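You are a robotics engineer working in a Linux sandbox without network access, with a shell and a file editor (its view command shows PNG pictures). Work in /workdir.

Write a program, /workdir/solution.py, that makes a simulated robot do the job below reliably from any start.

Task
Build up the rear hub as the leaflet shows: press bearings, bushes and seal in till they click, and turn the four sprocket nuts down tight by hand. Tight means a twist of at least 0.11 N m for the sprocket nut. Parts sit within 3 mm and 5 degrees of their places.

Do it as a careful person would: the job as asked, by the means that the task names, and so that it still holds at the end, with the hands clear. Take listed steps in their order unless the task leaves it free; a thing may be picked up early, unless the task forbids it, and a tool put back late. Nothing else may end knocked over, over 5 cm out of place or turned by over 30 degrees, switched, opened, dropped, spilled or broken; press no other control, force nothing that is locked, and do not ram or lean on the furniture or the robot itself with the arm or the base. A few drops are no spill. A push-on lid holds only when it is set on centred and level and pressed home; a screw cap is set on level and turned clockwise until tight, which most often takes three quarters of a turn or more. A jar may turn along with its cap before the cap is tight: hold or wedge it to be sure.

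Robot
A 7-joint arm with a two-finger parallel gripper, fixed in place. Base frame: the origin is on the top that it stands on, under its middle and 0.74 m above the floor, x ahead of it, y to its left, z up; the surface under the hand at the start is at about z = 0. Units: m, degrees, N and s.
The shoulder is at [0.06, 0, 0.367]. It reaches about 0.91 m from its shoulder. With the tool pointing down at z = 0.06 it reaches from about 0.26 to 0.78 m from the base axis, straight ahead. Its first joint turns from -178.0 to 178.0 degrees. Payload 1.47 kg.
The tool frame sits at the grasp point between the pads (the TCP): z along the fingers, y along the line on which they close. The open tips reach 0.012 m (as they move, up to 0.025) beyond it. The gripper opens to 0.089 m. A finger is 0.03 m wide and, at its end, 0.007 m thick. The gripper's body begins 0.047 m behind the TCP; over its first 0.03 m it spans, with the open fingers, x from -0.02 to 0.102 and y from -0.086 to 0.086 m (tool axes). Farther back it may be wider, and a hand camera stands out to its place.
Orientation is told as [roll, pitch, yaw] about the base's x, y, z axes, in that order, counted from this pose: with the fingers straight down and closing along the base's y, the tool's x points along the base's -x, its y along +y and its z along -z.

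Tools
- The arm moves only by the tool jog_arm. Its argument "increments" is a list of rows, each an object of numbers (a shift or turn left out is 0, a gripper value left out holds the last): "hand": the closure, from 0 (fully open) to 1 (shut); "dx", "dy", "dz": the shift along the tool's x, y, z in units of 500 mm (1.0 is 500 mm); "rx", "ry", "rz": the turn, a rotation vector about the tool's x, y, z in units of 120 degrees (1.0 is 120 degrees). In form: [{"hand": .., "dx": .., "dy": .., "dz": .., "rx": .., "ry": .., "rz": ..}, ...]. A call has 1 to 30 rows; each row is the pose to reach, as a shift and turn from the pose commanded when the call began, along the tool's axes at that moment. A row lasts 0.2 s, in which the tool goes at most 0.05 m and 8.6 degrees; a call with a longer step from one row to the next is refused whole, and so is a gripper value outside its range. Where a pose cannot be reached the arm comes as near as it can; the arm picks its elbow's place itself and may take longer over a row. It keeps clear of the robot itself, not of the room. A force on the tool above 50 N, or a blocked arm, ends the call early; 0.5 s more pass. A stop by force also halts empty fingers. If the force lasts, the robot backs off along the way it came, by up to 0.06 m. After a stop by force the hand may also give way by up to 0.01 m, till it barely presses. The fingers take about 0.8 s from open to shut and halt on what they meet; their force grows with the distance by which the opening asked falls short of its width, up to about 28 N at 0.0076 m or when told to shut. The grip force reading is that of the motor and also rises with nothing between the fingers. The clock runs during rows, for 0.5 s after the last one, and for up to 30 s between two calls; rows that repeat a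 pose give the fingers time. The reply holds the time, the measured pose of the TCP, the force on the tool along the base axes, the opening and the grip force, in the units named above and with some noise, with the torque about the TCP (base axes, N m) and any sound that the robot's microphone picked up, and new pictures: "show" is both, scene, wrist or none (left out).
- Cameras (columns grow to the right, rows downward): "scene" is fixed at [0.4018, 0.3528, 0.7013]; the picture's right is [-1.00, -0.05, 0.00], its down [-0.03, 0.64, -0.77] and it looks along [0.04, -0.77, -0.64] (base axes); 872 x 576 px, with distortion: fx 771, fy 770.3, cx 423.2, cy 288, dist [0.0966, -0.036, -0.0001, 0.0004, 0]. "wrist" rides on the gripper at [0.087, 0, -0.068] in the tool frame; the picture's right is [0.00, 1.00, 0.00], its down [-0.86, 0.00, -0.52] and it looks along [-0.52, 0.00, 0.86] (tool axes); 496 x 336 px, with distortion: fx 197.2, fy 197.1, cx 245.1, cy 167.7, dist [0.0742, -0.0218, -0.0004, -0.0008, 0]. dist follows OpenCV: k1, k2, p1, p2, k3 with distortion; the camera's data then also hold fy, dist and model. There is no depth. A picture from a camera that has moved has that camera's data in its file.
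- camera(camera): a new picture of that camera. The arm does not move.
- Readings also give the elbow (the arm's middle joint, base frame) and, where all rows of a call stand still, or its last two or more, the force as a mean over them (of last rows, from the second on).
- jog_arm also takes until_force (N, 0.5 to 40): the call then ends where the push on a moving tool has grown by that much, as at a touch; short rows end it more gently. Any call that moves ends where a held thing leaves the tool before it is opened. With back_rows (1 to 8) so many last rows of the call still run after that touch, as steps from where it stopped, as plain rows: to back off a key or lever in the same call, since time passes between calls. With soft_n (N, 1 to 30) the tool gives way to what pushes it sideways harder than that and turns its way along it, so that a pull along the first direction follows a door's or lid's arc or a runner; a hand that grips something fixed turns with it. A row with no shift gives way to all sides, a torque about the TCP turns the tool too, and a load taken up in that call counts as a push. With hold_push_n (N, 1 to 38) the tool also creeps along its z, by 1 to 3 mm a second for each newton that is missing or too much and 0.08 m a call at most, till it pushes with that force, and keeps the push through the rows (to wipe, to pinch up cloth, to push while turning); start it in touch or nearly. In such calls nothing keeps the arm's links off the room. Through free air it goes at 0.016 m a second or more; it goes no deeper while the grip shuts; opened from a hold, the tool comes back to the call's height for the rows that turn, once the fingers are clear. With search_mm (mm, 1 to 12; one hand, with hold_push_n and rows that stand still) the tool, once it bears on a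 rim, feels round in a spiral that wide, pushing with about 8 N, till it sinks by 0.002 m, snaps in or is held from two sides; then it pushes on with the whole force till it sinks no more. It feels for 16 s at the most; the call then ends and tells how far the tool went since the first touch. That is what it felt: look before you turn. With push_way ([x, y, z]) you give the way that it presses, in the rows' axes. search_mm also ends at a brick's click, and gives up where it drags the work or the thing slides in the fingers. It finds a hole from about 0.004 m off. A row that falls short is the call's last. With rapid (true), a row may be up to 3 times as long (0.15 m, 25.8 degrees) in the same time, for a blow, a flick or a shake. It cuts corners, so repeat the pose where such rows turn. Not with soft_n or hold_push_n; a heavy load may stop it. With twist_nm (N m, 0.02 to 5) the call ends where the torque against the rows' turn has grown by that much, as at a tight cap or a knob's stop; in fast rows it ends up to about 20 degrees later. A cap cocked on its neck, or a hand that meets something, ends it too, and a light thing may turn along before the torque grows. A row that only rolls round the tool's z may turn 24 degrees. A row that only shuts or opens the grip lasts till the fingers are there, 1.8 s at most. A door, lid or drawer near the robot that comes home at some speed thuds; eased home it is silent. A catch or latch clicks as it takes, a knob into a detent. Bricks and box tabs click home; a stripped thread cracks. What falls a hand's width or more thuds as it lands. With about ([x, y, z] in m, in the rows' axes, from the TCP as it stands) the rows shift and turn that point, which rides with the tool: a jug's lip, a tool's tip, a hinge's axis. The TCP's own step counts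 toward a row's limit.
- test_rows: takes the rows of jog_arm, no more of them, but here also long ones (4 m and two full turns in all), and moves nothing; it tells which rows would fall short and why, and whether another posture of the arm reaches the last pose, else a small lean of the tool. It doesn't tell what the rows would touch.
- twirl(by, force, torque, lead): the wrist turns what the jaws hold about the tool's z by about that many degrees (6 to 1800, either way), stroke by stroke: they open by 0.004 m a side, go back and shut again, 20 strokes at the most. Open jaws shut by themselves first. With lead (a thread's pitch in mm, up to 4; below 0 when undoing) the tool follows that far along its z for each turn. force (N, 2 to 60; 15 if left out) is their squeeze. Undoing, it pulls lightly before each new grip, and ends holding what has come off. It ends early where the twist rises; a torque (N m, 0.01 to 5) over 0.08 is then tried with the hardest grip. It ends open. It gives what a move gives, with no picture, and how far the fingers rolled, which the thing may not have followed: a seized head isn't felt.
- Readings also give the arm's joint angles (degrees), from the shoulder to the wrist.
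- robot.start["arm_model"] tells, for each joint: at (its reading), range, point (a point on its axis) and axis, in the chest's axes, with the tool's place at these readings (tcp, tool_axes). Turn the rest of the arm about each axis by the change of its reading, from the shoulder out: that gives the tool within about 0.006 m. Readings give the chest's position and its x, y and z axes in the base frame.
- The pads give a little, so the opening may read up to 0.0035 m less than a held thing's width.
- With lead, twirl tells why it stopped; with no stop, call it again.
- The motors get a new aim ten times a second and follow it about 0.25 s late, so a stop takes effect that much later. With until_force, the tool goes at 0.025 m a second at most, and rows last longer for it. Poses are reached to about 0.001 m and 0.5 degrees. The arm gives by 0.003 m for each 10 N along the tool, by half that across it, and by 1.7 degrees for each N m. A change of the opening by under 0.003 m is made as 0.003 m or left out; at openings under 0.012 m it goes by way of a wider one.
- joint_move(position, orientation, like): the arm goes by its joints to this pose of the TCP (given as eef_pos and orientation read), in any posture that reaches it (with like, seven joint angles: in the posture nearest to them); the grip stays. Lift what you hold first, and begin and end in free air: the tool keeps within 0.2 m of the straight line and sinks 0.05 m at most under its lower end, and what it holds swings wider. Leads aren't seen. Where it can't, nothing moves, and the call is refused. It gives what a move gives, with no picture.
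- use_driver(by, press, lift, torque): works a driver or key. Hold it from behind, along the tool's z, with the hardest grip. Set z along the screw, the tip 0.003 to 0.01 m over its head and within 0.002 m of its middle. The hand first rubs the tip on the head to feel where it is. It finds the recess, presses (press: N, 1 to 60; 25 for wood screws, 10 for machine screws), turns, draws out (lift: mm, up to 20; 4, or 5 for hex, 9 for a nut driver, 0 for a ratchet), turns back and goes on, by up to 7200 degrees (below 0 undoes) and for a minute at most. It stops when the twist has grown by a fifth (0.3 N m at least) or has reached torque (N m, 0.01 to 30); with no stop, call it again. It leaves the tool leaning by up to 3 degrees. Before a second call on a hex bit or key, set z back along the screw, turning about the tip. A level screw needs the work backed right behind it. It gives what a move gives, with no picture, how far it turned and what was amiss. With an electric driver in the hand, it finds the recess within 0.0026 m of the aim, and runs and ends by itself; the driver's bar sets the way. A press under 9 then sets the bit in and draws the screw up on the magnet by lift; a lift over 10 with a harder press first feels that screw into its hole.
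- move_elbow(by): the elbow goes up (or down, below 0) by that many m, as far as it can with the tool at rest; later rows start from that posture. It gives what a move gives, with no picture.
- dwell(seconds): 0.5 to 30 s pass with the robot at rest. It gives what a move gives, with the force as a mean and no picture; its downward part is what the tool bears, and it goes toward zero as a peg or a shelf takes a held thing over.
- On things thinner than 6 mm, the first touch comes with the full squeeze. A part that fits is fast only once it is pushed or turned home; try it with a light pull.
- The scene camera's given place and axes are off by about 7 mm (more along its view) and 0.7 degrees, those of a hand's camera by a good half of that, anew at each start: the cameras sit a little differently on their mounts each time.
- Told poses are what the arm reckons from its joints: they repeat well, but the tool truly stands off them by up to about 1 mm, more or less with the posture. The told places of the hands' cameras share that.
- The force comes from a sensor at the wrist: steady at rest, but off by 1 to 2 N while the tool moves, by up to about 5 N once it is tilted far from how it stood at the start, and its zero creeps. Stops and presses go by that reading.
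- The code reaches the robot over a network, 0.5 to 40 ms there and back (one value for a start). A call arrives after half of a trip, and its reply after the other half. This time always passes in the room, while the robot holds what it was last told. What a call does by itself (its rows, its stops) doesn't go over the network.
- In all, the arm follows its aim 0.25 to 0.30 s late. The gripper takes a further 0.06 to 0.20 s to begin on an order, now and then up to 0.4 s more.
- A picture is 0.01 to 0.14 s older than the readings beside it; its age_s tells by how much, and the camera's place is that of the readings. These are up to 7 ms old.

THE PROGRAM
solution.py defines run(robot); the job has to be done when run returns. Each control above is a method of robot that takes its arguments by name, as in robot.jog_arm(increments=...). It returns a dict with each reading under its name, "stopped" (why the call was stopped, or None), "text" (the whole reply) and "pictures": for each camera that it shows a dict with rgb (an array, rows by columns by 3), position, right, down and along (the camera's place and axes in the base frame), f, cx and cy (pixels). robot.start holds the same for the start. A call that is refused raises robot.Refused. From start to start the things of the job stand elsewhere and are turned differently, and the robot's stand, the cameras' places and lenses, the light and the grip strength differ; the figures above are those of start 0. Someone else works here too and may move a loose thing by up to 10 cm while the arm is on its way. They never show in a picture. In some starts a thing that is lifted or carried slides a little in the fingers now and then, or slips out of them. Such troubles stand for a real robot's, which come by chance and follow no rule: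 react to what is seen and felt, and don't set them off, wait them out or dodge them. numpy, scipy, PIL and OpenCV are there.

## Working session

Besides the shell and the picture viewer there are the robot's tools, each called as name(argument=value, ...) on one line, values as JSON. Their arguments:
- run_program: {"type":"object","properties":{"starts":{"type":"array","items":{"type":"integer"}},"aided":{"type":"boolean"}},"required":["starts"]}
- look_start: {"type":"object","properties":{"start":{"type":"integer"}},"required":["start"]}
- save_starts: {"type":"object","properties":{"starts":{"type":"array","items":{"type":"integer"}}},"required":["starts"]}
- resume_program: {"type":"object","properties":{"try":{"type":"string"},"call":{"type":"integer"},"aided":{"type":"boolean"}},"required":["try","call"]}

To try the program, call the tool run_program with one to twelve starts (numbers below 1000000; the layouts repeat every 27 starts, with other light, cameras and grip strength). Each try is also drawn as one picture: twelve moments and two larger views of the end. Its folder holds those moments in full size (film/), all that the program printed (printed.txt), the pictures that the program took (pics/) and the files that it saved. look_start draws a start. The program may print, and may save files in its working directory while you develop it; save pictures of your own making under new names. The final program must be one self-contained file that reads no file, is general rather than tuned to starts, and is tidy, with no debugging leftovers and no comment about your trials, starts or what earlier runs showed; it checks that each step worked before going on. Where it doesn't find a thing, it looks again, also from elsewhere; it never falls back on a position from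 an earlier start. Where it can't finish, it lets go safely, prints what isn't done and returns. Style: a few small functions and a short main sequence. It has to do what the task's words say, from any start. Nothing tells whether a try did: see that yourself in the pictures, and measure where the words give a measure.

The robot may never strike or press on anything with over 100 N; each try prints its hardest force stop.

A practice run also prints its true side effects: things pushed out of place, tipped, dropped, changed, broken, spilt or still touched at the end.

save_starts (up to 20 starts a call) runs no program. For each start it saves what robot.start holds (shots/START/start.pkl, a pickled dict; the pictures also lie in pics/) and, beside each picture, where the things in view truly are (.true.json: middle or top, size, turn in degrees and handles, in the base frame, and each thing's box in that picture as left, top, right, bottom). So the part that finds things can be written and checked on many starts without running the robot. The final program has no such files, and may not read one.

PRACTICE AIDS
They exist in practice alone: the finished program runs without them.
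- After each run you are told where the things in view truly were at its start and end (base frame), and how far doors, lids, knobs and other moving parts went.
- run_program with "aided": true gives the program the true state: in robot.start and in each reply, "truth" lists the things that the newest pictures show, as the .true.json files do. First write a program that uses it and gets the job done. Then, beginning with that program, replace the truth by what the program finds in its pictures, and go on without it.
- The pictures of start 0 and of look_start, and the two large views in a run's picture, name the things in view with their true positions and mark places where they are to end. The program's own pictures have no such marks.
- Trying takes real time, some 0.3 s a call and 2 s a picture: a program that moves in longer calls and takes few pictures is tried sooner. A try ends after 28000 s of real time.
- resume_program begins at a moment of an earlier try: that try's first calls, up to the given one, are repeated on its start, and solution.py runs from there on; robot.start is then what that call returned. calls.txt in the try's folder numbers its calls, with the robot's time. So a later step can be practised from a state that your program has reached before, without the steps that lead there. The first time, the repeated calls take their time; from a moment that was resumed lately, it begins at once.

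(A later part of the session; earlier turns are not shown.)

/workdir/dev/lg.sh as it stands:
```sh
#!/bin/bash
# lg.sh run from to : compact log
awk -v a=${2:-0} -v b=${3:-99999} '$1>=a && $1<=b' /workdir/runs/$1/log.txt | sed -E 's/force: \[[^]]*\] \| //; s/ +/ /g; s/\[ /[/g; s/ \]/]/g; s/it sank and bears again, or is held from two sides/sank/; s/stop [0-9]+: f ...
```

run_program(starts=[9,0,2,8,12,17], aided=true)

```text
start 9: the program ran to its end; ended at 1257 s after 422 calls; force stops 0; side effects: none; picture: runs/023_start9/film.png
truly, at the start (base frame, m): rear hub middle [0.404, -0.281, 0.056], turned 39.0 degrees; dark spacer tube middle [0.431, -0.454, 0.043], turned -148.0 degrees; sprocket carrier middle [0.566, -0.452, 0.043], turned -45.0 degrees; short axle collar middle [0.294, -0.448, 0.03], turned -45.0 degrees; gold chain sprocket middle [0.241, -0.162, 0.035], turned -45.0 degrees; orange wheel bearing middle [0.354, -0.44, 0.024], turned 41.0 degrees; rubber drive bush middle [0.318, -0.491, 0.028], turned -15.0 degrees; rubber drive bush middle [0.391, -0.52, 0.028], turned -92.0 degrees; rubber drive bush middle [0.405, -0.617, 0.028], turned -129.0 degrees; rubber drive bush middle [0.438, -0.638, 0.028], turned -49.0 degrees; blue carrier bearing middle [0.464, -0.526, 0.025], turned -45.0 degrees; brown dust seal middle [0.519, -0.581, 0.022], turned -45.0 degrees; sprocket nut middle [0.084, -0.234, 0.024], turned -45.0 degrees; sprocket nut middle [0.125, -0.303, 0.024], turned 109.0 degrees; sprocket nut middle [0.121, -0.356, 0.006], turned 140.0 degrees; sprocket nut middle [0.19, -0.374, 0.024], turned 1.0 degrees
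truly, at the end (base frame, m): rear hub middle [0.404, -0.281, 0.056], turned 39.0 degrees; sprocket carrier middle [0.404, -0.281, 0.104], turned -51.0 degrees; short axle collar middle [0.404, -0.281, 0.124], turned -21.0 degrees; gold chain sprocket middle [0.404, -0.282, 0.112], turned -141.0 degrees; blue carrier bearing middle [0.404, -0.281, 0.105], turned -33.0 degrees; brown dust seal middle [0.404, -0.281, 0.116], turned -36.0 degrees; sprocket nut middle [0.456, -0.287, 0.121], turned -24.0 degrees; sprocket nut middle [0.399, -0.333, 0.121], turned 135.0 degrees; sprocket nut middle [0.352, -0.276, 0.121], turned -143.0 degrees; sprocket nut middle [0.409, -0.23, 0.121], turned 19.0 degrees; hub parts board middle [0.358, -0.349, 0.016], turned -45.0 degrees; hub leaflet middle [0.585, -0.133, 0.133], turned -48.0 degrees
Again: there is no clear way for the arm

start 0: the program ran to its end; ended at 1193 s after 584 calls; force stops 0; side effects: none; picture: runs/023_start0/film.png
truly, at the start (base frame, m): rear hub middle [0.275, -0.494, 0.056], turned -112.0 degrees; dark spacer tube middle [0.454, -0.332, 0.043], turned 173.0 degrees; sprocket carrier middle [0.132, -0.341, 0.043], turned 137.0 degrees; short axle collar middle [0.577, -0.412, 0.012], turned 92.0 degrees; gold chain sprocket middle [0.468, -0.618, 0.035], turned 137.0 degrees; orange wheel bearing middle [0.287, -0.314, 0.024], turned 137.0 degrees; rubber drive bush middle [0.36, -0.327, 0.028], turned -84.0 degrees; rubber drive bush middle [0.311, -0.244, 0.028], turned 137.0 degrees; rubber drive bush middle [0.364, -0.157, 0.012], turned 127.0 degrees; rubber drive bush middle [0.251, -0.133, 0.028], turned 62.0 degrees; blue carrier bearing middle [0.232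, -0.263, 0.025], turned 137.0 degrees; brown dust seal middle [0.14, -0.169, 0.015], turned 94.0 degrees; sprocket nut middle [0.623, -0.54, 0.024], turned 137.0 degrees; sprocket nut middle [0.595, -0.474, 0.024], turned -40.0 degrees; sprocket nut middle [0.539, -0.463, 0.024], turned 137.0 degrees; sprocket nut middle [0.502, -0.447, 0.024], turned 94.0 degrees
truly, at the end (base frame, m): rear hub middle [0.276, -0.494, 0.056], turned -113.0 degrees; sprocket carrier middle [0.276, -0.494, 0.104], turned 157.0 degrees; short axle collar middle [0.577, -0.412, 0.012], turned 92.0 degrees; gold chain sprocket middle [0.276, -0.494, 0.112], turned 157.0 degrees; brown dust seal middle [0.276, -0.494, 0.116], turned 73.0 degrees; sprocket nut middle [0.341, -0.33, 0.024], turned 132.0 degrees; sprocket nut middle [0.228, -0.514, 0.121], turned -67.0 degrees; sprocket nut middle [0.256, -0.446, 0.126], turned -72.0 degrees; hub parts board middle [0.345, -0.436, 0.016], turned 137.0 degrees; hub leaflet middle [0.124, -0.655, 0.133], turned 135.0 degrees
Again: the hub is not where it was
Again: the hub is not where it was
Again: the hub is not where it was
Again: the hub is not where it was
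Again: the hub is not where it was
Again: the hub is not where it was
Again: the hub is not where it was
Again: the hub is not where it was
Stopped: too many mishaps. Not done: sprocket nut, axle collar

start 2: the program ran to its end; ended at 1356 s after 466 calls; force stops 0; side effects: none; picture: runs/023_start2/film.png
truly, at the start (base frame, m): rear hub middle [0.311, -0.47, 0.056], turned 135.0 degrees; dark spacer tube middle [0.363, -0.261, 0.043], turned 35.0 degrees; sprocket carrier middle [0.138, -0.332, 0.043], turned 135.0 degrees; short axle collar middle [0.602, -0.468, 0.03], turned -78.0 degrees; gold chain sprocket middle [0.463, -0.622, 0.035], turned 135.0 degrees; orange wheel bearing middle [0.294, -0.311, 0.024], turned 135.0 degrees; rubber drive bush middle [0.358, -0.316, 0.028], turned 29.0 degrees; rubber drive bush middle [0.321, -0.242, 0.028], turned 135.0 degrees; rubber drive bush middle [0.33, -0.17, 0.014], turned -141.0 degrees; rubber drive bush middle [0.173, -0.097, 0.012], turned -59.0 degrees; blue carrier bearing middle [0.241, -0.258, 0.025], turned 135.0 degrees; brown dust seal middle [0.157, -0.182, 0.022], turned -158.0 degrees; sprocket nut middle [0.62, -0.55, 0.024], turned 135.0 degrees; sprocket nut middle [0.58, -0.51, 0.024], turned 135.0 degrees; sprocket nut middle [0.552, -0.482, 0.024], turned -162.0 degrees; sprocket nut middle [0.465, -0.38, 0.024], turned -35.0 degrees
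truly, at the end (base frame, m): rear hub middle [0.311, -0.47, 0.056], turned 135.0 degrees; sprocket carrier middle [0.311, -0.471, 0.104], turned 135.0 degrees; short axle collar middle [0.311, -0.471, 0.124], turned -100.0 degrees; gold chain sprocket middle [0.312, -0.471, 0.112], turned -135.0 degrees; blue carrier bearing middle [0.311, -0.471, 0.105], turned 126.0 degrees; brown dust seal middle [0.311, -0.471, 0.116], turned -160.0 degrees; sprocket nut middle [0.363, -0.471, 0.121], turned 105.0 degrees; sprocket nut middle [0.311, -0.523, 0.121], turned 104.0 degrees; sprocket nut middle [0.259, -0.471, 0.121], turned 165.0 degrees; sprocket nut middle [0.311, -0.419, 0.121], turned -65.0 degrees; hub parts board middle [0.347, -0.435, 0.016], turned 135.0 degrees; hub leaflet middle [0.171, -0.675, 0.133], turned 135.0 degrees
Again: the spacer tube is not where it was

start 8: the program ran to its end; ended at 978 s after 562 calls; force stops 0; side effects: none; picture: runs/023_start8/film.png
truly, at the start (base frame, m): rear hub middle [0.479, -0.222, 0.056], turned -46.0 degrees; dark spacer tube middle [0.476, -0.454, 0.043], turned 53.0 degrees; sprocket carrier middle [0.651, -0.361, 0.043], turned -46.0 degrees; short axle collar middle [0.345, -0.344, 0.03], turned -19.0 degrees; gold chain sprocket middle [0.329, -0.068, 0.035], turned -46.0 degrees; orange wheel bearing middle [0.468, -0.371, 0.024], turned 43.0 degrees; rubber drive bush middle [0.4, -0.394, 0.028], turned 92.0 degrees; rubber drive bush middle [0.391, -0.506, 0.012], turned -92.0 degrees; rubber drive bush middle [0.448, -0.549, 0.01], turned -82.0 degrees; rubber drive bush middle [0.591, -0.614, 0.01], turned 68.0 degrees; blue carrier bearing middle [0.547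, -0.434, 0.025], turned -46.0 degrees; brown dust seal middle [0.613, -0.483, 0.022], turned 70.0 degrees; sprocket nut middle [0.163, -0.186, 0.024], turned -55.0 degrees; sprocket nut middle [0.211, -0.179, 0.024], turned -46.0 degrees; sprocket nut middle [0.213, -0.237, 0.024], turned 78.0 degrees; sprocket nut middle [0.285, -0.309, 0.024], turned -170.0 degrees
truly, at the end (base frame, m): rear hub middle [0.479, -0.213, 0.056], turned -47.0 degrees; sprocket carrier middle [0.479, -0.213, 0.104], turned -47.0 degrees; short axle collar middle [0.346, -0.344, 0.03], turned -19.0 degrees; gold chain sprocket middle [0.481, -0.212, 0.113], turned -138.0 degrees; blue carrier bearing middle [0.48, -0.213, 0.106], turned -28.0 degrees; brown dust seal middle [0.48, -0.213, 0.117], turned 88.0 degrees; sprocket nut middle [0.163, -0.186, 0.024], turned -55.0 degrees; sprocket nut middle [0.211, -0.179, 0.024], turned -46.0 degrees; sprocket nut middle [0.474, -0.396, 0.024], turned 106.0 degrees; sprocket nut middle [0.482, -0.161, 0.129], turned -119.0 degrees; hub parts board middle [0.443, -0.257, 0.016], turned -46.0 degrees; hub leaflet middle [0.671, -0.082, 0.133], turned -46.0 degrees
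Again: the part slipped out of the fingers
Again: the carrier does not go on
Again: the fingers missed the dust seal
Again: the part slipped out of the fingers
Again: the sprocket nut does not go in
Again: the sprocket nut does not go in
Again: the part slipped out of the fingers
Again: the sprocket nut does not go in
Again: the sprocket nut does not go in
Again: the sprocket nut does not go in
Again: the sprocket nut does not go in
Again: the sprocket nut does not go in
Stopped: too many mishaps. Not done: sprocket nut, sprocket nut, sprocket nut, sprocket nut, axle collar

start 12: the program ran to its end; ended at 570 s after 361 calls; force stops 0; side effects: none; picture: runs/023_start12/film.png
truly, at the start (base frame, m): rear hub middle [0.522, 0.04, 0.056], turned -96.0 degrees; dark spacer tube middle [0.617, -0.112, 0.043], turned 38.0 degrees; sprocket carrier middle [0.764, 0.034, 0.043], turned 1.0 degrees; short axle collar middle [0.554, -0.223, 0.014], turned 5.0 degrees; gold chain sprocket middle [0.33, -0.001, 0.035], turned 1.0 degrees; orange wheel bearing middle [0.672, -0.093, 0.024], turned 1.0 degrees; rubber drive bush middle [0.605, -0.249, 0.01], turned 147.0 degrees; rubber drive bush middle [0.71, -0.217, 0.01], turned -64.0 degrees; rubber drive bush middle [0.731, -0.163, 0.028], turned -120.0 degrees; rubber drive bush middle [0.843, -0.238, 0.01], turned -51.0 degrees; blue carrier bearing middle [0.747, -0.091, 0.025], turned 1.0 degrees; brown dust seal middle [0.865, -0.077, 0.022], turned -50.0 degrees; sprocket nut middle [0.274, -0.164, 0.024], turned 1.0 degrees; sprocket nut middle [0.343, -0.221, 0.006], turned -97.0 degrees; sprocket nut middle [0.411, -0.191, 0.024], turned -121.0 degrees; sprocket nut middle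 [0.504, -0.213, 0.009], turned -178.0 degrees
truly, at the end (base frame, m): rear hub middle [0.522, 0.04, 0.056], turned -96.0 degrees; sprocket carrier middle [0.764, 0.034, 0.043], turned 1.0 degrees; short axle collar middle [0.554, -0.223, 0.014], turned 5.0 degrees; gold chain sprocket middle [0.33, -0.001, 0.035], turned 1.0 degrees; orange wheel bearing middle [0.522, 0.04, 0.087], turned 14.0 degrees; rubber drive bush middle [0.489, 0.013, 0.085], turned 0.0 degrees; rubber drive bush middle [0.556, 0.067, 0.085], turned 38.0 degrees; rubber drive bush middle [0.495, 0.073, 0.085], turned -104.0 degrees; rubber drive bush middle [0.623, -0.119, 0.03], turned -146.0 degrees; blue carrier bearing middle [0.747, -0.091, 0.025], turned 1.0 degrees; brown dust seal middle [0.865, -0.077, 0.022], turned -50.0 degrees; sprocket nut middle [0.274, -0.164, 0.024], turned 1.0 degrees; sprocket nut middle [0.343, -0.221, 0.006], turned -97.0 degrees; sprocket nut middle [0.411, -0.191, 0.024], turned -121.0 degrees; sprocket nut middle [0.504, -0.213, 0.009], turned -178.0 degrees; hub parts board middle [0.546, -0.046, 0.016], turned 1.0 degrees
Again: the fingers missed the drive bush
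Again: the fingers missed the drive bush
Again: the fingers missed the drive bush
Again: the fingers missed the drive bush
Again: the fingers missed the drive bush
Again: the fingers missed the drive bush
Again: the fingers missed the drive bush
Again: the fingers missed the drive bush
Stopped: too many mishaps. Not done: drive bush, carrier, blue bearing, dust seal, sprocket, sprocket nut, sprocket nut, sprocket nut, sprocket nut, axle collar

start 17: the program ran to its end; ended at 1316 s after 612 calls; force stops 0; side effects: none; picture: runs/023_start17/film.png
truly, at the start (base frame, m): rear hub middle [0.393, -0.314, 0.056], turned -45.0 degrees; dark spacer tube middle [0.439, -0.583, 0.043], turned -178.0 degrees; sprocket carrier middle [0.566, -0.452, 0.043], turned -45.0 degrees; short axle collar middle [0.31, -0.523, 0.03], turned 48.0 degrees; gold chain sprocket middle [0.241, -0.162, 0.035], turned -45.0 degrees; orange wheel bearing middle [0.411, -0.473, 0.024], turned -45.0 degrees; rubber drive bush middle [0.346, -0.465, 0.028], turned -81.0 degrees; rubber drive bush middle [0.368, -0.528, 0.028], turned 127.0 degrees; rubber drive bush middle [0.392, -0.606, 0.028], turned -104.0 degrees; rubber drive bush middle [0.513, -0.67, 0.01], turned 35.0 degrees; blue carrier bearing middle [0.464, -0.526, 0.025], turned -45.0 degrees; brown dust seal middle [0.547, -0.592, 0.022], turned -78.0 degrees; sprocket nut middle [0.052, -0.28, 0.009], turned -84.0 degrees; sprocket nut middle [0.167, -0.307, 0.024], turned 21.0 degrees; sprocket nut middle [0.115, -0.381, 0.006], turned -108.0 degrees; sprocket nut middle [0.205, -0.355, 0.024], turned -45.0 degrees
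truly, at the end (base frame, m): rear hub middle [0.393, -0.314, 0.056], turned -45.0 degrees; sprocket carrier middle [0.393, -0.314, 0.104], turned -45.0 degrees; short axle collar middle [0.31, -0.523, 0.03], turned 48.0 degrees; gold chain sprocket middle [0.393, -0.315, 0.112], turned -135.0 degrees; sprocket nut middle [0.21, -0.349, 0.024], turned -157.0 degrees; sprocket nut middle [0.341, -0.314, 0.121], turned 30.0 degrees; sprocket nut middle [0.394, -0.262, 0.121], turned -27.0 degrees; hub parts board middle [0.358, -0.349, 0.016], turned -45.0 degrees; hub leaflet middle [0.592, -0.133, 0.133], turned -54.0 degrees
Again: the hub is not where it was
Again: the hub is not where it was
Again: the hub is not where it was
Again: the hub is not where it was
Again: the hub is not where it was
Again: the hub is not where it was
Again: the hub is not where it was
Again: the hub is not where it was
Stopped: too many mishaps. Not done: sprocket nut, axle collar
```

```bash
cd /workdir; W=230 dev/lg.sh 023_start9 | grep -v "^ *[0-9.]* *\(drive\|sprocket nut\|axle\|spacer\|dust\|blue\|orange\)" | grep -v "grasp\|refit" | head -170
```

```text
 6.2 hub roughly 0.7344 [0.4047 -0.2814 39.1797] [-0. -0. -5. 0. 0. 0.]
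 26.6 calibrated [0.4043 -0.281 39.2698] [0.3585 -0.3501 315.0013] [-1.3165 1.3473 -5.4156 0.1917 0.2822 0.0427]
 30.3 locate sprocket 0.9437 [-0.0517 0.5499 -0.0899] yaw 314.9115 [true rocket off [0.7 -0.1 -35.] tilt 0 yaw -45.0]
 33.2 locate carrier 0.7475 [-0.0899 0.2141 -0.0069] yaw 314.9945 [true arrier off [1. -0.4 -43.] tilt 0 yaw -45.0]
 33.2 == 0 spacer tube call 23
 43.1 confirm hub 0.7232 [-0.0449 0.0304 -0.1326] yaw 39.1372 [true ar hub off [0.3 0. -56.] tilt 0 yaw 39.0]
 49.2 touch off 0.4249 F
 62.5 closed short 0.0005 w 0.0216 28.1 [0.3, 0.0, 0.1]
 67.4 confirm hub 0.7184 [-0.3833 0.138 0.1009] yaw 39.2381 [true ar hub off [-0.1 0.2 -56.] tilt 0 yaw 39.0]
 72.2 lowered spacer tube sunk 3.392 force: [-0.3, 0.2, -0.8]
 75.4 on, short 0.008 F
 75.4 confirm hub 0.7431 [0.6517 -0.2889 -0.1247] yaw 39.1134 [true ar hub off [0.6 -0.1 -56.] tilt 0 yaw 39.0]
 77.4 == 1 orange bearing call 48
 89.7 closed short 0.0003 w 0.0396 28.4 [0.0, 0.2, 0.0]
 93.4 confirm hub 0.7092 [0.559 -0.377 0.0517] yaw 39.2898 [true ar hub off [0.5 -0.2 -56.] tilt 0 yaw 39.0]
 98.4 lowered orange bearing sunk 2.934 force: [0.2, 0.2, -0.8]
 99.7 on, short 0.066 F
 99.7 confirm hub 0.7334 [-0.2304 0.0547 -0.2417] yaw 39.0481 [true ar hub off [0.2 -0.2 -56.] tilt 0 yaw 39.0]
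 107.4 touch off 1.4 F
 110.0 HEARD snap
 110.0 press 34 0.093 heard: snap | F
 110.7 == 2 drive bush call 70
 121.4 closed short 0.0003 w 0.0244 27.5 [0.3, 0.4, 0.1]
 126.0 confirm hub 0.7302 [-0.137 -0.207 -0.0095] yaw 39.2803 [true ar hub off [0.3 -0.4 -56.] tilt 0 yaw 39.0]
 131.5 lowered drive bush sunk 2.8258 force: [0.1, 0.1, 0.0]
 134.4 on, short 0.1742 F
 134.4 confirm hub 0.786 [0.0601 0.1032 0.0037] yaw 39.2841 [true ar hub off [0.4 -0.3 -56.] tilt 0 yaw 39.0]
 141.6 touch off 1.2 F
 144.2 HEARD snap
 144.2 press 34 0.0949 heard: snap | F
 144.9 == 3 drive bush call 92
 157.4 closed short 0.0009 w 0.0237 28.1 [0.2, 0.0, 0.5]
 161.7 confirm hub 0.7942 [0.1649 -0.0041 -0.0473] yaw 39.233 [true ar hub off [0.5 -0.4 -56.] tilt 0 yaw 39.0]
 166.4 lowered drive bush sunk 2.7457 force: [0.5, 0.3, -0.1]
 169.3 on, short 0.1543 F
 169.3 confirm hub 0.8129 [0.1102 0.1857 -0.0305] yaw 39.2025 [true ar hub off [0.6 -0.3 -56.] tilt 0 yaw 39.0]
 176.2 touch off 1.3 F
 178.5 HEARD snap
 178.5 press 34 0.095 heard: snap | F
 179.2 == 4 drive bush call 114
 191.5 closed short 0.0002 w 0.0239 27.9 [0.2, 0.3, 0.0]
 195.3 confirm hub 0.7593 [0.0683 -0.0347 -0.0797] yaw 39.1532 [true ar hub off [0.6 -0.5 -56.] tilt 0 yaw 39.0]
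 200.3 lowered drive bush sunk 2.6402 force: [0.4, 0.3, 0.0]
 203.0 on, short 0.2598 F
 203.0 confirm hub 0.8269 [-0.1844 0.2604 0.1731] yaw 39.3264 [true ar hub off [0.4 -0.2 -56.] tilt 0 yaw 39.0]
 210.0 touch off 1.4 F
 212.5 HEARD snap
 212.5 press 34 0.0952 heard: snap | F
 213.2 == 5 drive bush call 135
 226.9 closed short 0.0006 w 0.0244 27.8 [0.4, 0.1, -0.1]
 232.4 stood down [0.3797 -0.4773 0.018] swing 0 short -0.0003 w 0.0244
 243.4 closed short 0.0007 w 0.0244 27.6 [0.2, -0.2, 0.7]
 247.8 confirm hub 0.7386 [-0.0361 0.2275 -0.1081] yaw 39.0451 [true ar hub off [0.5 -0.2 -56.] tilt 0 yaw 39.0]
 253.8 lowered drive bush sunk 4.0258 force: [0.2, 0.4, -0.1]
 256.5 on, short 0.1742 F
 256.5 confirm hub 0.5808 [-0.1785 -0.0359 0.0454] yaw 39.0905 [true ar hub off [0.3 -0.3 -56.] tilt 0 yaw 39.0]
 263.9 touch off 1.1 F
 266.4 HEARD snap
 266.4 press 34 0.095 heard: snap | F
 267.1 == 6 carrier call 167
 269.5 confirm hub 0.772 [0.1769 -0.3189 0.1584] yaw 39.2035 [true ar hub off [0.7 -0.6 -56.] tilt 0 yaw 39.0]
 272.9 confirm carrier 0.7494 [-0.1411 -0.223 0.0379] yaw 315.0323 [true arrier off [0.8 -0.6 -43.] tilt 0 yaw -45.0]
 277.6 closed short 0.0007 w 0.058 28.1 [0.3, 0.1, 0.7]
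 285.1 mounted carrier [-0.4509 0.007 -0.5249] F
 287.0 == 7 blue bearing call 182
 298.7 closed short 0.0003 w 0.0467 28.3 [0.2, 0.2, 0.6]
 304.6 confirm hub 0.8097 [-0.2628 0.4458 -0.1721] yaw 39.0314 [true ar hub off [0.4 -0.1 -56.] tilt 0 yaw 39.0]
 309.7 lowered blue bearing sunk 2.2927 force: [0.2, 0.0, -1.1]
 311.9 on, short -0.6927 F
 311.9 confirm hub 0.7992 [0.0031 0.2699 -0.1174] yaw 38.914 [true ar hub off [0.4 0.2 -56.] tilt 0 yaw 39.0]
 322.1 touch off 1.3 F
 324.6 HEARD snap
 324.6 press 34 0.1122 heard: snap | F
 325.6 == 8 dust seal call 204
 341.7 closed short 0.0006 w 0.0421 4.4 [0.8, -1.1, 1.8]
 347.4 stood down [0.3797 -0.4773 0.018] swing 0 short -0.0031 w 0.0416
 358.1 closed short 0.0008 w 0.0423 4.4 [0.3, -0.1, 1.1]
 361.9 confirm hub 0.7795 [0.0323 -0.1413 -0.0163] yaw 39.0151 [true ar hub off [0.5 -0.3 -56.] tilt 0 yaw 39.0]
 367.7 lowered dust seal sunk 2.8199 force: [0.5, 0.3, 0.0]
 369.2 on, short -0.9199 force: [0.2, 1.0, 2.7]
 369.2 confirm hub 0.8185 [0.1355 0.017 -0.0441] yaw 38.971 [true ar hub off [0.6 -0.2 -56.] tilt 0 yaw 39.0]
 378.0 touch off 1.5825 F
 380.2 HEARD snap
 380.2 press 34 0.1203 heard: snap | F
 381.1 == 9 sprocket call 236
 383.4 confirm hub 0.7066 [0.3277 0.0941 -0.02] yaw 38.995 [true ar hub off [0.8 -0.2 -56.] tilt 0 yaw 39.0]
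 388.9 confirm sprocket 0.8926 [0.1307 -0.4681 -0.0196] yaw 314.8918 [true rocket off [0.9 -0.6 -35.] tilt 0 yaw -45.0]
 393.6 closed short 0.0005 w 0.0499 28.1 [0.0, 0.9, 0.0]
 402.2 mounted sprocket [-0.3361 -0.8377 0.1751] F
 412.8 touch off -0.1 F
 421.8 touch off -0.0 F
 429.4 touch off 0.3 F
 430.2 == 10 sprocket nut call 265
 434.8 posture [-70.7547 -1.8535 -0.0001 142.306 0.0056 39.5449 -0.016] [-54.9 -1.9 -16. 142.2 -0.8 39.7 0.5] None
 440.6 closed short 0.0002 w 0.0191 27.9 [0.4, 0.2, 0.2]
 445.6 posture [-33.2565 1.9038 -0.0009 137.8441 0.0054 40.2497 5.936] [-46. 2. 12.6 137.9 -0.6 40.1 6.4] None
 447.3 confirm hub 0.662 [0.3014 -0.5871 -0.0532] yaw 38.9418 [true ar hub off [1.1 -0.8 -56.] tilt 0 yaw 39.0]
 451.9 lowered sprocket nut sunk 1.021 F
 454.1 on, short 0.6779 F
 454.1 confirm hub 0.6568 [-0.0293 0.0234 0.1154] yaw 39.0572 [true ar hub off [1.1 -0.7 -56.] tilt 0 yaw 39.0]
 515.8 twirl 0.1245 [-3. 10.5 -29.5 139.2 9.7 32.3 149.3] [-0.05, 0.06, -0.01] fingers rolled: 1050.0 | strokes: 7
 586.0 twirl 0.1201 [16.9 15.3 -48.7 138.6 21.4 33.3 141.5] [-0.04, 0.12, 0.0] fingers rolled: 1080.0 | strokes: 7
 607.0 twirl 0.12 [-2.4 11.5 -30. 138.9 10.7 32.1 29.3] [-0.01, 0.12, 0.0] fingers rolled: 43.0 | strokes: 3 | stopped: the twist at the wrist rose to the torque asked for
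 613.7 touch off 0.8637 F
 614.4 == 11 sprocket nut call 290
 629.1 closed short 0.0003 w 0.0173 27.4 [0.5, -0.1, 0.1]
 636.4 stood down [0.3797 -0.4773 0.018] swing 0 short -0.0001 w 0.0173
 647.0 closed short 0.0002 w 0.0173 28.3 [0.5, 0.0, 0.9]
 651.0 confirm hub 0.621 [-0.28 -0.3501 0.0621] yaw 39.004 [true ar hub off [0.8 -1.1 -56.] tilt 0 yaw 39.0]
 655.1 lowered sprocket nut sunk 0.3243 F
 662.5 searched, short -0.0226 [-0.4992 0.8691] went: [-0.0009, 0.0012, -0.004] | stop 2: sank
 662.5 confirm hub 0.6131 [0.4324 0.4088 0.0885] yaw 39.0925 [true ar hub off [1.2 -0.7 -56.] tilt 0 yaw 39.0]
 724.5 twirl 0.1255 [-13.8 7.5 -29.2 142.4 8.2 31.7 149.9] [-0.01, 0.07, 0.0] fingers rolled: 1060.0 | strokes: 7
 793.0 twirl 0.1216 [8.8 12.1 -51.3 141.6 20. 33.2 141.7] [0.04, 0.07, 0.0] fingers rolled: 1080.0 | strokes: 7
 812.9 twirl 0.1213 [-12.6 8.6 -30.5 142.3 11.1 31.5 -0.1] [0.02, 0.06, 0.0] fingers rolled: 21.0 | strokes: 2 | stopped: the twist at the wrist rose to the torque asked for
 819.2 touch off 0.2637 F
 819.9 == 12 sprocket nut call 326
 824.1 posture [-43.419 -0.8412 -0.0016 141.1012 -0.0061 39.8372 -4.2141] [-12.3 -1.1 -31.2 141.2 -0.6 39.9 -3.9] None
 832.1 closed short 0.0005 w 0.0191 27.3 [0.9, -0.5, 0.1]
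 836.9 confirm hub 0.5251 [-0.0566 0.3193 0.5426] yaw 39.5466 [true ar hub off [0.8 -0.8 -56.] tilt 0 yaw 39.0]
 841.9 lowered sprocket nut sunk 0.321 F
 847.9 searched, short 0.279 [-1.4162 0.2463] went: [-0.0013, 0.0007, -0.0039] | stop 2: sank
 847.9 confirm hub 0.4763 [-0.4853 -0.2795 0.1235] yaw 39.6701 [true ar hub off [0.3 -1.1 -56.] tilt 0 yaw 39.0]
 910.4 twirl 0.125 [1.2 25.9 -46.9 124.9 29.8 41.7 154.1] [0.02, 0.07, 0.0] fingers rolled: 1080.0 | strokes: 7
 979.6 twirl 0.12 [3.1 27.7 -48.9 124.9 33.6 42. 152.3] [0.01, 0.05, -0.01] fingers rolled: 1080.0 | strokes: 7
1000.2 twirl 0.12 [-31.5 18.8 -13.3 126.5 8.7 36.3 -37.] [0.04, 0.13, -0.01] fingers rolled: 31.0 | strokes: 2 | stopped: the twist at the wrist rose to the torque asked for
1007.2 touch off 0.1637 F
1008.0 == 13 sprocket nut call 350
1013.4 refused it found no way there; nothing moved [0.085 -0.2374 0.32] [-83.9903 -49.0028 0.0002 157.0154 0.0012 71.9856 -0.0081]
1013.4 AGAIN there is no clear way for the arm
1038.1 closed short 0.0006 w 0.0173 28.1 [0.7, -0.4, -0.1]
1044.0 stood down [0.3797 -0.4773 0.018] swing 0 short -0.0001 w 0.0168
1054.5 closed short 0.0002 w 0.0168 27.9 [0.8, -0.7, 0.5]
1058.1 confirm hub 0.4691 [-0.0195 -0.6591 1.0723] yaw 40.6189 [true ar hub off [0.7 -1.4 -56.] tilt 0 yaw 39.0]
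1062.8 lowered sprocket nut sunk 2.5226 force: [0.3, -0.3, -0.3]
1064.0 on, short 0.6774 F
1064.0 confirm hub 0.3515 [-0.0528 0.4484 -1.4767] yaw 39.1422 [true ar hub off [0.7 -1. -56.] tilt 0 yaw 39.0]
1126.3 twirl 0.1245 [7.3 26.9 -44.4 123.1 30.2 40.6 162.4] [0.06, 0.03, -0.01] fingers rolled: 1080.0 | strokes: 7
1195.1 twirl 0.1219 [10.2 28. -47.1 123.8 33.1 39.9 161.3] [0.07, 0.1, -0.01] fingers rolled: 1080.0 | strokes: 7
1214.5 twirl 0.1225 [-18.4 20.4 -17.7 124.6 10.9 35.8 9.9] [0.07, 0.06, -0.01] fingers rolled: 11.0 | strokes: 2 | stopped: the twist at the wrist rose to the torque asked for
1220.8 touch off 0.8637 F
1221.6 == 14 axle collar call 398
1234.1 closed short 0.0002 w 0.0271 27.7 [0.4, -0.5, -0.2]
1238.8 confirm hub 0.4916 [-0.1463 0.0191 -1.3185] yaw 39.3003 [true ar hub off [0.6 -1.4 -56.] tilt 0 yaw 39.0]
1243.9 lowered axle collar sunk 2.4279 F
1247.1 on, short -0.3279 F
1247.1 confirm hub 0.4947 [-0.0621 0.4384 -0.4529] yaw 38.8475 [true ar hub off [0.5 -1. -56.] tilt 0 yaw 39.0]
1254.4 touch off 0.0 F
1255.7 press 10 0.136 F
```

View /workdir/runs/023_start9/film.png

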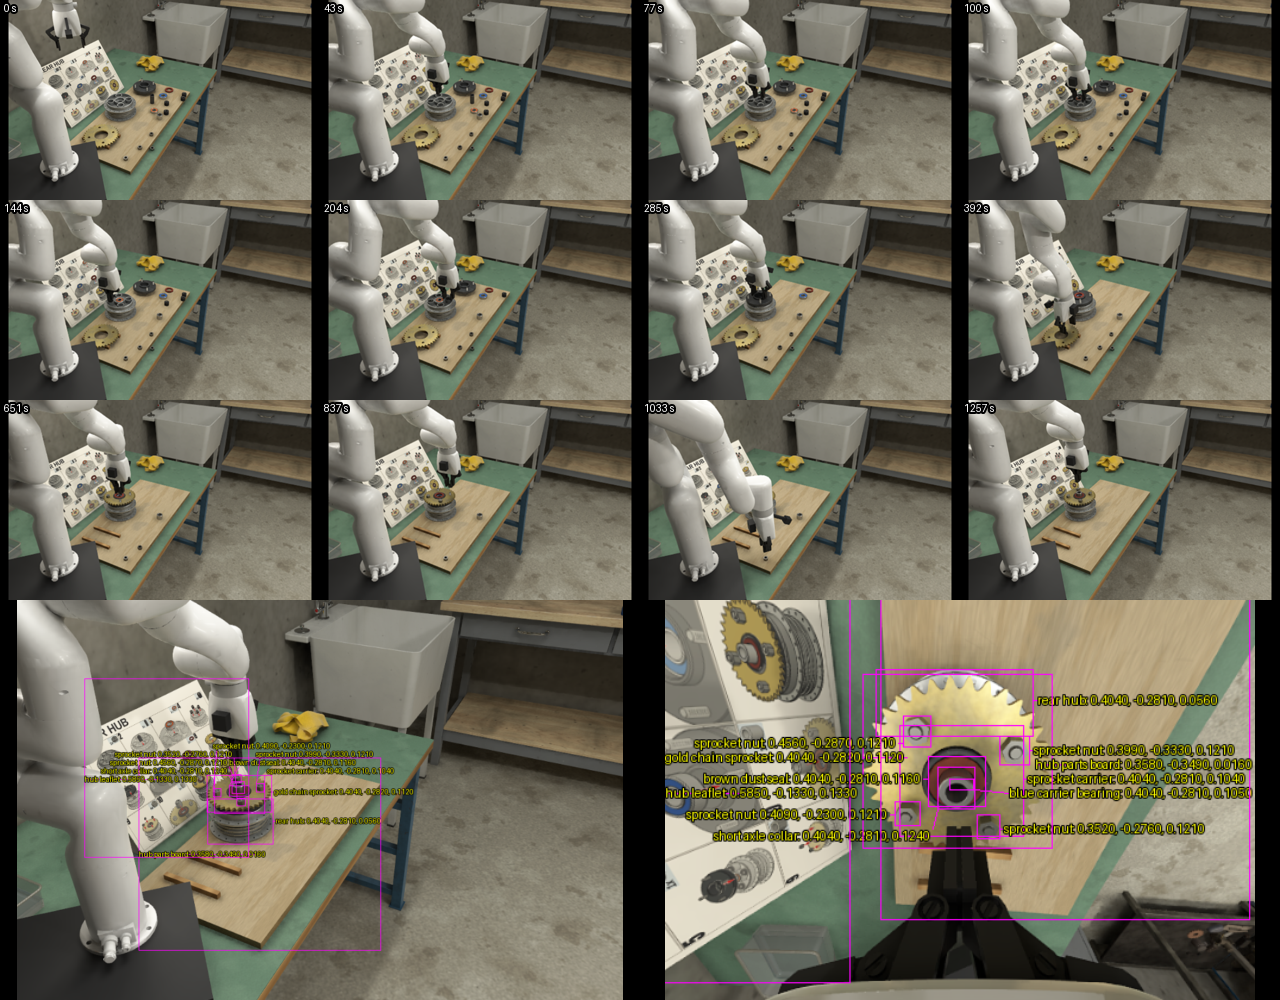

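```bash
cd /workdir; W=200 dev/lg.sh 023_start8 | grep -v "^ *[0-9.]* *\(drive\|sprocket nut\|axle\|spacer\|dust\|blue\|orange\)" | grep -v "confirm hub\|HEARD" | sed -n 1,135p
```

```text
 5.7 hub roughly 0.6975 [0.4758 -0.2192 44.3467] [0. 0. 0. 0. 0. 0.]
 25.8 calibrated [0.4785 -0.2212 44.3858] [0.4429 -0.2563 314.3697] [0.7589 -2.4498 1.6366 0.1634 0.108 -0.2129]
 29.2 locate sprocket 0.925 [-0.1636 0.0653 0.0415] yaw 314.4112 [true rocket off [-0.9 0.4 -35.] tilt 0 yaw -46.0]
 32.0 locate carrier 0.7523 [0.0363 -0.0294 0.0022] yaw 314.372 [true arrier off [-0.6 -0.1 -43.] tilt 0 yaw -46.0]
 32.0 == 0 spacer tube call 23
 47.4 touch off -0.1751 F
 48.1 grasp [0. 0. 0.038] facing -0.0 tilt 0.0 0.035 None
 54.1 refit 1 spacer tube [0.4747 -0.453 0.043] tilt 0 to 0 score 1.68 [-0.7 0.7 0.] [true r tube off [-1.3 1. 0.] tilt 0 yaw 53.0]
 58.8 closed short 0.0005 w 0.0215 28.1 [-0.3, -0.6, 0.2]
 60.2 stopped stopped in row 5: the held thing left the tool; the commanded pose is now the measured one
 60.2 lost load 0.0 22.9 [0.4741 -0.4528 0.1298] 1.3, 47.1, -0.9]
 60.2 AGAIN the part slipped out of the fingers
 85.0 touch off 0.0 F
 85.8 grasp [0. 0. 0.038] facing 0.0 tilt 0.0 0.035 None
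 93.4 refit 1 spacer tube [0.4746 -0.4527 0.043] tilt 0 to 0 score 1.63 [-0.4 0.3 0.] [true r tube off [-1.4 0.3 0.] tilt 0 yaw 57.0]
 98.2 closed short 0.0003 w 0.0211 28.0 [-0.1, -0.1, 0.6]
 109.5 lowered spacer tube sunk 2.7001 force: [-0.1, -0.1, -0.3]
 112.6 on, short 0.1999 F
 114.5 == 1 orange bearing call 77
 114.5 grasp [0. 0. 0.0214] facing -0.0 tilt 0.0 0.053 None
 120.0 refit 1 orange bearing [0.4676 -0.3706 0.024] tilt 0 to 0 score 0.34 [0.7 -0.9 0.] [true earing off [-0.4 0.4 0.] tilt 0 yaw 43.0]
 124.9 closed short 0.0005 w 0.0396 27.7 [-0.4, -0.1, -0.1]
 134.0 lowered orange bearing sunk 3.134 F
 135.2 on, short 0.366 F
 143.1 touch off 1.5 F
 145.7 press 34 0.0934 heard: snap | F
 146.4 == 2 drive bush call 99
 146.4 grasp [0. 0. 0.0249] facing -0.0 tilt 0.0 0.0376 None
 152.5 refit 1 drive bush [0.3995 -0.3937 0.028] tilt 0 to 0 score 1.35 [0.1 -0.7 0.] [true e bush off [-0.5 0.3 -0.] tilt 0 yaw 92.0]
 157.3 closed short 0.0008 w 0.0237 27.7 [0.0, -0.3, -0.1]
 166.2 lowered drive bush sunk 3.7457 force: [-0.3, -0.1, -0.2]
 168.8 on, short 0.4543 F
 175.8 touch off 1.4 F
 178.2 press 34 0.0953 heard: snap | F
 179.0 == 3 drive bush call 121
 179.0 grasp [-0.006 -0. 0.0204] facing 0.0 tilt 30.0 0.0376 30
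 188.6 refit 1 drive bush [0.5904 -0.6129 0.01] tilt 0 to 0 score 0.87 [-0.6 0.3 0.] [true e bush off [-0.6 1.1 0.] tilt 0 yaw 68.0]
 193.4 closed short 0.0008 w 0.0244 28.4 [-0.3, 0.1, 0.1]
 201.3 stood down [0.4627 -0.3838 0.018] swing 0 short 0.0002 w 0.0244
 204.1 grasp [0. 0. 0.0249] facing 0.0 tilt 0.0 0.0376 None
 209.0 refit 1 drive bush [0.4634 -0.3847 0.028] tilt 0 to 0 score 1.39 [0.8 -1. 0.] [true e bush off [-0.6 0.3 -0.] tilt 0 yaw 73.0]
 213.8 closed short 0.0001 w 0.0244 27.6 [-0.1, -0.3, 0.4]
 222.5 lowered drive bush sunk 1.9258 F
 225.8 on, short 0.5742 F
 232.4 touch off 1.4 F
 234.9 press 34 0.0952 heard: snap | F
 235.6 == 4 drive bush call 156
 242.7 refit 2 drive bush [0.3903 -0.5053 0.0123] tilt 90 to -4 score 1.14 [0.2 -0.2 0.] [true e bush off [-0.7 0.7 0.3] tilt 90 yaw -92.0]
 242.7 grasp [-0.006 -0. 0.0204] facing 53.0754 tilt -20.0 0.0376 60
 248.1 refit 1 drive bush [0.3908 -0.5053 0.0123] tilt 90 to -5 score 1.13 [0.5 0. 0.] [true e bush off [-0.2 0.7 0.3] tilt 90 yaw -92.0]
 248.1 refit 3 drive bush [0.3903 -0.5053 0.0123] tilt 90 to -4 score 1.13 [-0.5 0. 0.] [true e bush off [-0.7 0.7 0.3] tilt 90 yaw -92.0]
 253.7 closed short 0.0004 w 0.0248 28.2 [-0.1, -0.2, 0.1]
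 262.6 stood down [0.4627 -0.3838 0.018] swing 45 short -0.001 w 0.0248
 265.3 grasp [0. 0. 0.0249] facing 0.0 tilt 0.0 0.0376 None
 273.6 refit 1 drive bush [0.4611 -0.384 0.028] tilt 0 to 0 score 1.41 [-1.6 -0.2 0.] [true e bush off [-0.9 0. -0.] tilt 0 yaw -124.0]
 278.4 closed short 0.0007 w 0.0244 28.2 [-0.5, 0.1, 0.2]
 288.3 lowered drive bush sunk 2.5258 force: [0.3, 0.1, 0.1]
 291.0 on, short 0.5742 F
 298.0 touch off 1.4 F
 300.5 press 34 0.095 heard: snap | F
 301.2 == 5 drive bush call 196
 301.2 grasp [-0.003 -0. 0.0249] facing -90.0 tilt -30.0 0.0376 60
 309.1 refit 1 drive bush [0.4462 -0.5487 0.01] tilt 180 to -180 score 1.14 [-1. -0.6 0.] [true e bush off [-1.8 0.3 0.] tilt 180 yaw -82.0]
 313.7 closed short 0.0007 w 0.0244 28.2 [-0.2, -0.4, -0.2]
 315.3 refused it found no way there; nothing moved [0.4426 -0.3846 0.0703] [-74.1751 42.1144 14.472 119.8048 102.0226 44.7183 -161.201]
 316.4 refused it found no way there; nothing moved [0.4426 -0.3846 0.12] [-70.4674 33.064 10.8431 123.9023 100.6314 46.6187 -154.6327]
 325.5 stood down [0.4627 -0.3838 0.018] swing 45 short 0.0008 w 0.0244
 335.9 refit 2 drive bush [0.4627 -0.3858 0.0303] tilt 90 to 1 score 1.24 [0. -2.1 0.] [true e bush off [-0.3 1.2 0.3] tilt 90 yaw 92.0]
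 335.9 grasp [-0.006 0. 0.0204] facing 45.0274 tilt -15.0 0.0376 60
 340.8 refit 1 drive bush [0.4629 -0.3866 0.0303] tilt 90 to 4 score 1.42 [0.3 -0.7 0.] [true e bush off [-0.1 0.4 0.3] tilt 90 yaw 92.0]
 340.8 refit 3 drive bush [0.4627 -0.3861 0.0303] tilt 90 to 2 score 1.29 [-0.2 0.5 0.] [true e bush off [-0.3 0.9 0.3] tilt 90 yaw 92.0]
 346.4 closed short 0.0006 w 0.0248 27.3 [0.3, -0.4, 0.3]
 355.4 stood down [0.4627 -0.3838 0.018] swing 45 short -0.001 w 0.0248
 358.0 grasp [0. 0. 0.0249] facing 0.0 tilt 0.0 0.0376 None
 366.3 refit 1 drive bush [0.4604 -0.3835 0.028] tilt 0 to 0 score 1.40 [-2.3 0.2 0.] [true e bush off [-0.6 0.5 -0.] tilt 0 yaw 127.0]
 371.1 closed short 0.0006 w 0.0244 28.5 [0.1, 0.2, 0.0]
 380.0 lowered drive bush sunk 2.4258 F
 381.1 on, short 7.3742 F
 399.9 searched, short 0.3742 [-1.0889 0.1435] went: [-0.0004, 0.0004, 0.0001]
 406.7 touch off 1.3 F
 409.4 press 34 0.0952 heard: snap | F
 410.1 == 6 carrier call 254
 416.2 confirm carrier 0.7364 [-0.0048 0.3587 -0.0281] yaw 314.3439 [true arrier off [-0.6 0.2 -43.] tilt 0 yaw -46.0]
 420.9 closed short 0.0006 w 0.0581 27.3 [-0.5, -0.8, 0.1]
 429.6 mounted carrier [0.205 0.0785 5.0751] F
 437.7 searched [-0.995 0.0785 5.0751] went: [-0.0012, -0.0001, 0.0] 
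 446.4 searched [-1.595 -0.4215 4.5751] went: [-0.0012, -0.0004, -0.0002] | stop 2: sank
 455.2 searched [-0.495 1.8785 5.1751] went: [-0.0009, 0.0002, 0.0002] | stop 2: sank
 455.2 AGAIN the carrier does not go on
 472.0 confirm carrier 0.7269 [-0.0891 -0.0482 1.7658] yaw 316.1097 [true arrier off [-0.7 0.2 -43.] tilt 0 yaw -44.0]
 476.7 closed short 0.0007 w 0.0581 27.9 [0.2, 0.7, 0.1]
 485.6 mounted carrier [0.0865 -0.4198 1.3751] F
 487.6 == 7 blue bearing call 294
 487.6 grasp [0. 0. 0.02] facing -0.0 tilt 0.0 0.06 None
 495.7 refit 1 blue bearing [0.5472 -0.4345 0.025] tilt 0 to 0 score 0.39 [-0.2 -0.7 0.] [true earing off [-0.8 0.5 -0.] tilt 0 yaw -46.0]
 501.9 closed short 0.0007 w 0.0462 27.7 [0.0, 0.5, 0.1]
 511.2 lowered blue bearing sunk 2.6602 force: [0.0, 0.0, -0.8]
 512.5 on, short 0.2398 F
 522.6 touch off 2.4 F
 525.3 press 34 0.1132 heard: snap | F
 526.1 == 8 dust seal call 316
 526.1 grasp [-0.006 0. 0.0215] facing 0.0 tilt 10.0 0.06 5
 534.7 refit 1 dust seal [0.613 -0.4825 0.022] tilt 0 to 0 score 0.71 [0.8 0.1 0.] [true t seal off [0. 0.5 0.] tilt 0 yaw 70.0]
 539.4 closed short 0.0002 w 0.0403 0.1 [0.0, 0.0, 0.1]
 542.0 AGAIN the fingers missed the dust seal
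 552.5 grasp [0.006 -0. 0.02] facing 0.0 tilt 0.0 0.06 0
 564.0 refit 1 dust seal [0.5538 -0.5282 0.022] tilt 0 to 0 score 0.70 [0.3 -0.3 0.] [true t seal off [-0.2 -0.2 0.] tilt 0 yaw 68.0]
 569.3 closed short 0.0008 w 0.0414 5.8 [-1.1, 0.5, 2.7]
 574.9 stood down [0.4732 -0.3945 0.018] swing 0 short -0.001 w 0.0414
 577.5 grasp [0. 0. 0.022] facing 0.0 tilt 0.0 0.06 None
 580.9 refit 1 dust seal [0.4734 -0.3941 0.022] tilt 0 to 0 score 0.67 [0.2 0.5 0.] [true t seal off [0.4 -0.1 0.] tilt 0 yaw 71.0]
 586.2 closed short 0.0003 w 0.0414 5.3 [-0.2, -0.1, 0.4]
 596.0 lowered dust seal sunk 1.9063 force: [0.4, -0.2, 1.6]
 597.4 on, short 0.3937 F
 605.7 touch off 2.6861 F
 608.2 press 34 0.1215 heard: snap, pop, pop | F
 608.9 == 9 sprocket call 368
 615.7 confirm sprocket 0.8925 [-0.2831 0.2518 -0.1313] yaw 314.2799 [true rocket off [-1.2 0.7 -35.] tilt 0 yaw -46.0]
 620.4 closed short 0.0003 w 0.05 28.1 [-1.6, 0.9, 2.5]
 621.8 stopped stopped in row 5: the held thing left the tool; the commanded pose is now the measured one
 621.8 lost load 0.0292 2.4 [0.3616 -0.1035 0.1038] , 16.5, -63.4]
 621.8 AGAIN the part slipped out of the fingers
 631.8 confirm sprocket 0.8947 [-0.0524 -0.2723 0.1284] yaw 314.4083 [true rocket off [-0.2 0.4 -35.] tilt 0 yaw -45.0]
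 636.5 closed short 0.0009 w 0.05 27.7 [0.4, -0.4, -0.5]
 645.0 mounted sprocket [-0.6283 -0.3138 1.2751] F
 655.7 touch off 1.0 F
 664.4 touch off 1.1 F
 671.9 touch off 1.1 F
 672.6 == 10 sprocket nut call 409
 672.6 grasp [0. 0. 0.025] facing -0.0 tilt 0.0 0.0314 None
 680.1 refit 1 sprocket nut [0.2846 -0.3089 0.0235] tilt 0 to 0 score 0.88 [0.1 -0.5 0.] [true et nut off [-0.4 0.1 -0.5] tilt 0 yaw -170.0]
 685.1 closed short 0.0006 w 0.0196 27.6 [-0.4, -0.2, 0.2]
 696.4 lowered sprocket nut sunk 2.0175 F
 697.6 on, short 2.3825 F
 705.5 searched, short 2.3825 [0.9512 -0.1658] went: [0.0006, 0.0, 0.0] | stop 2: sank
```

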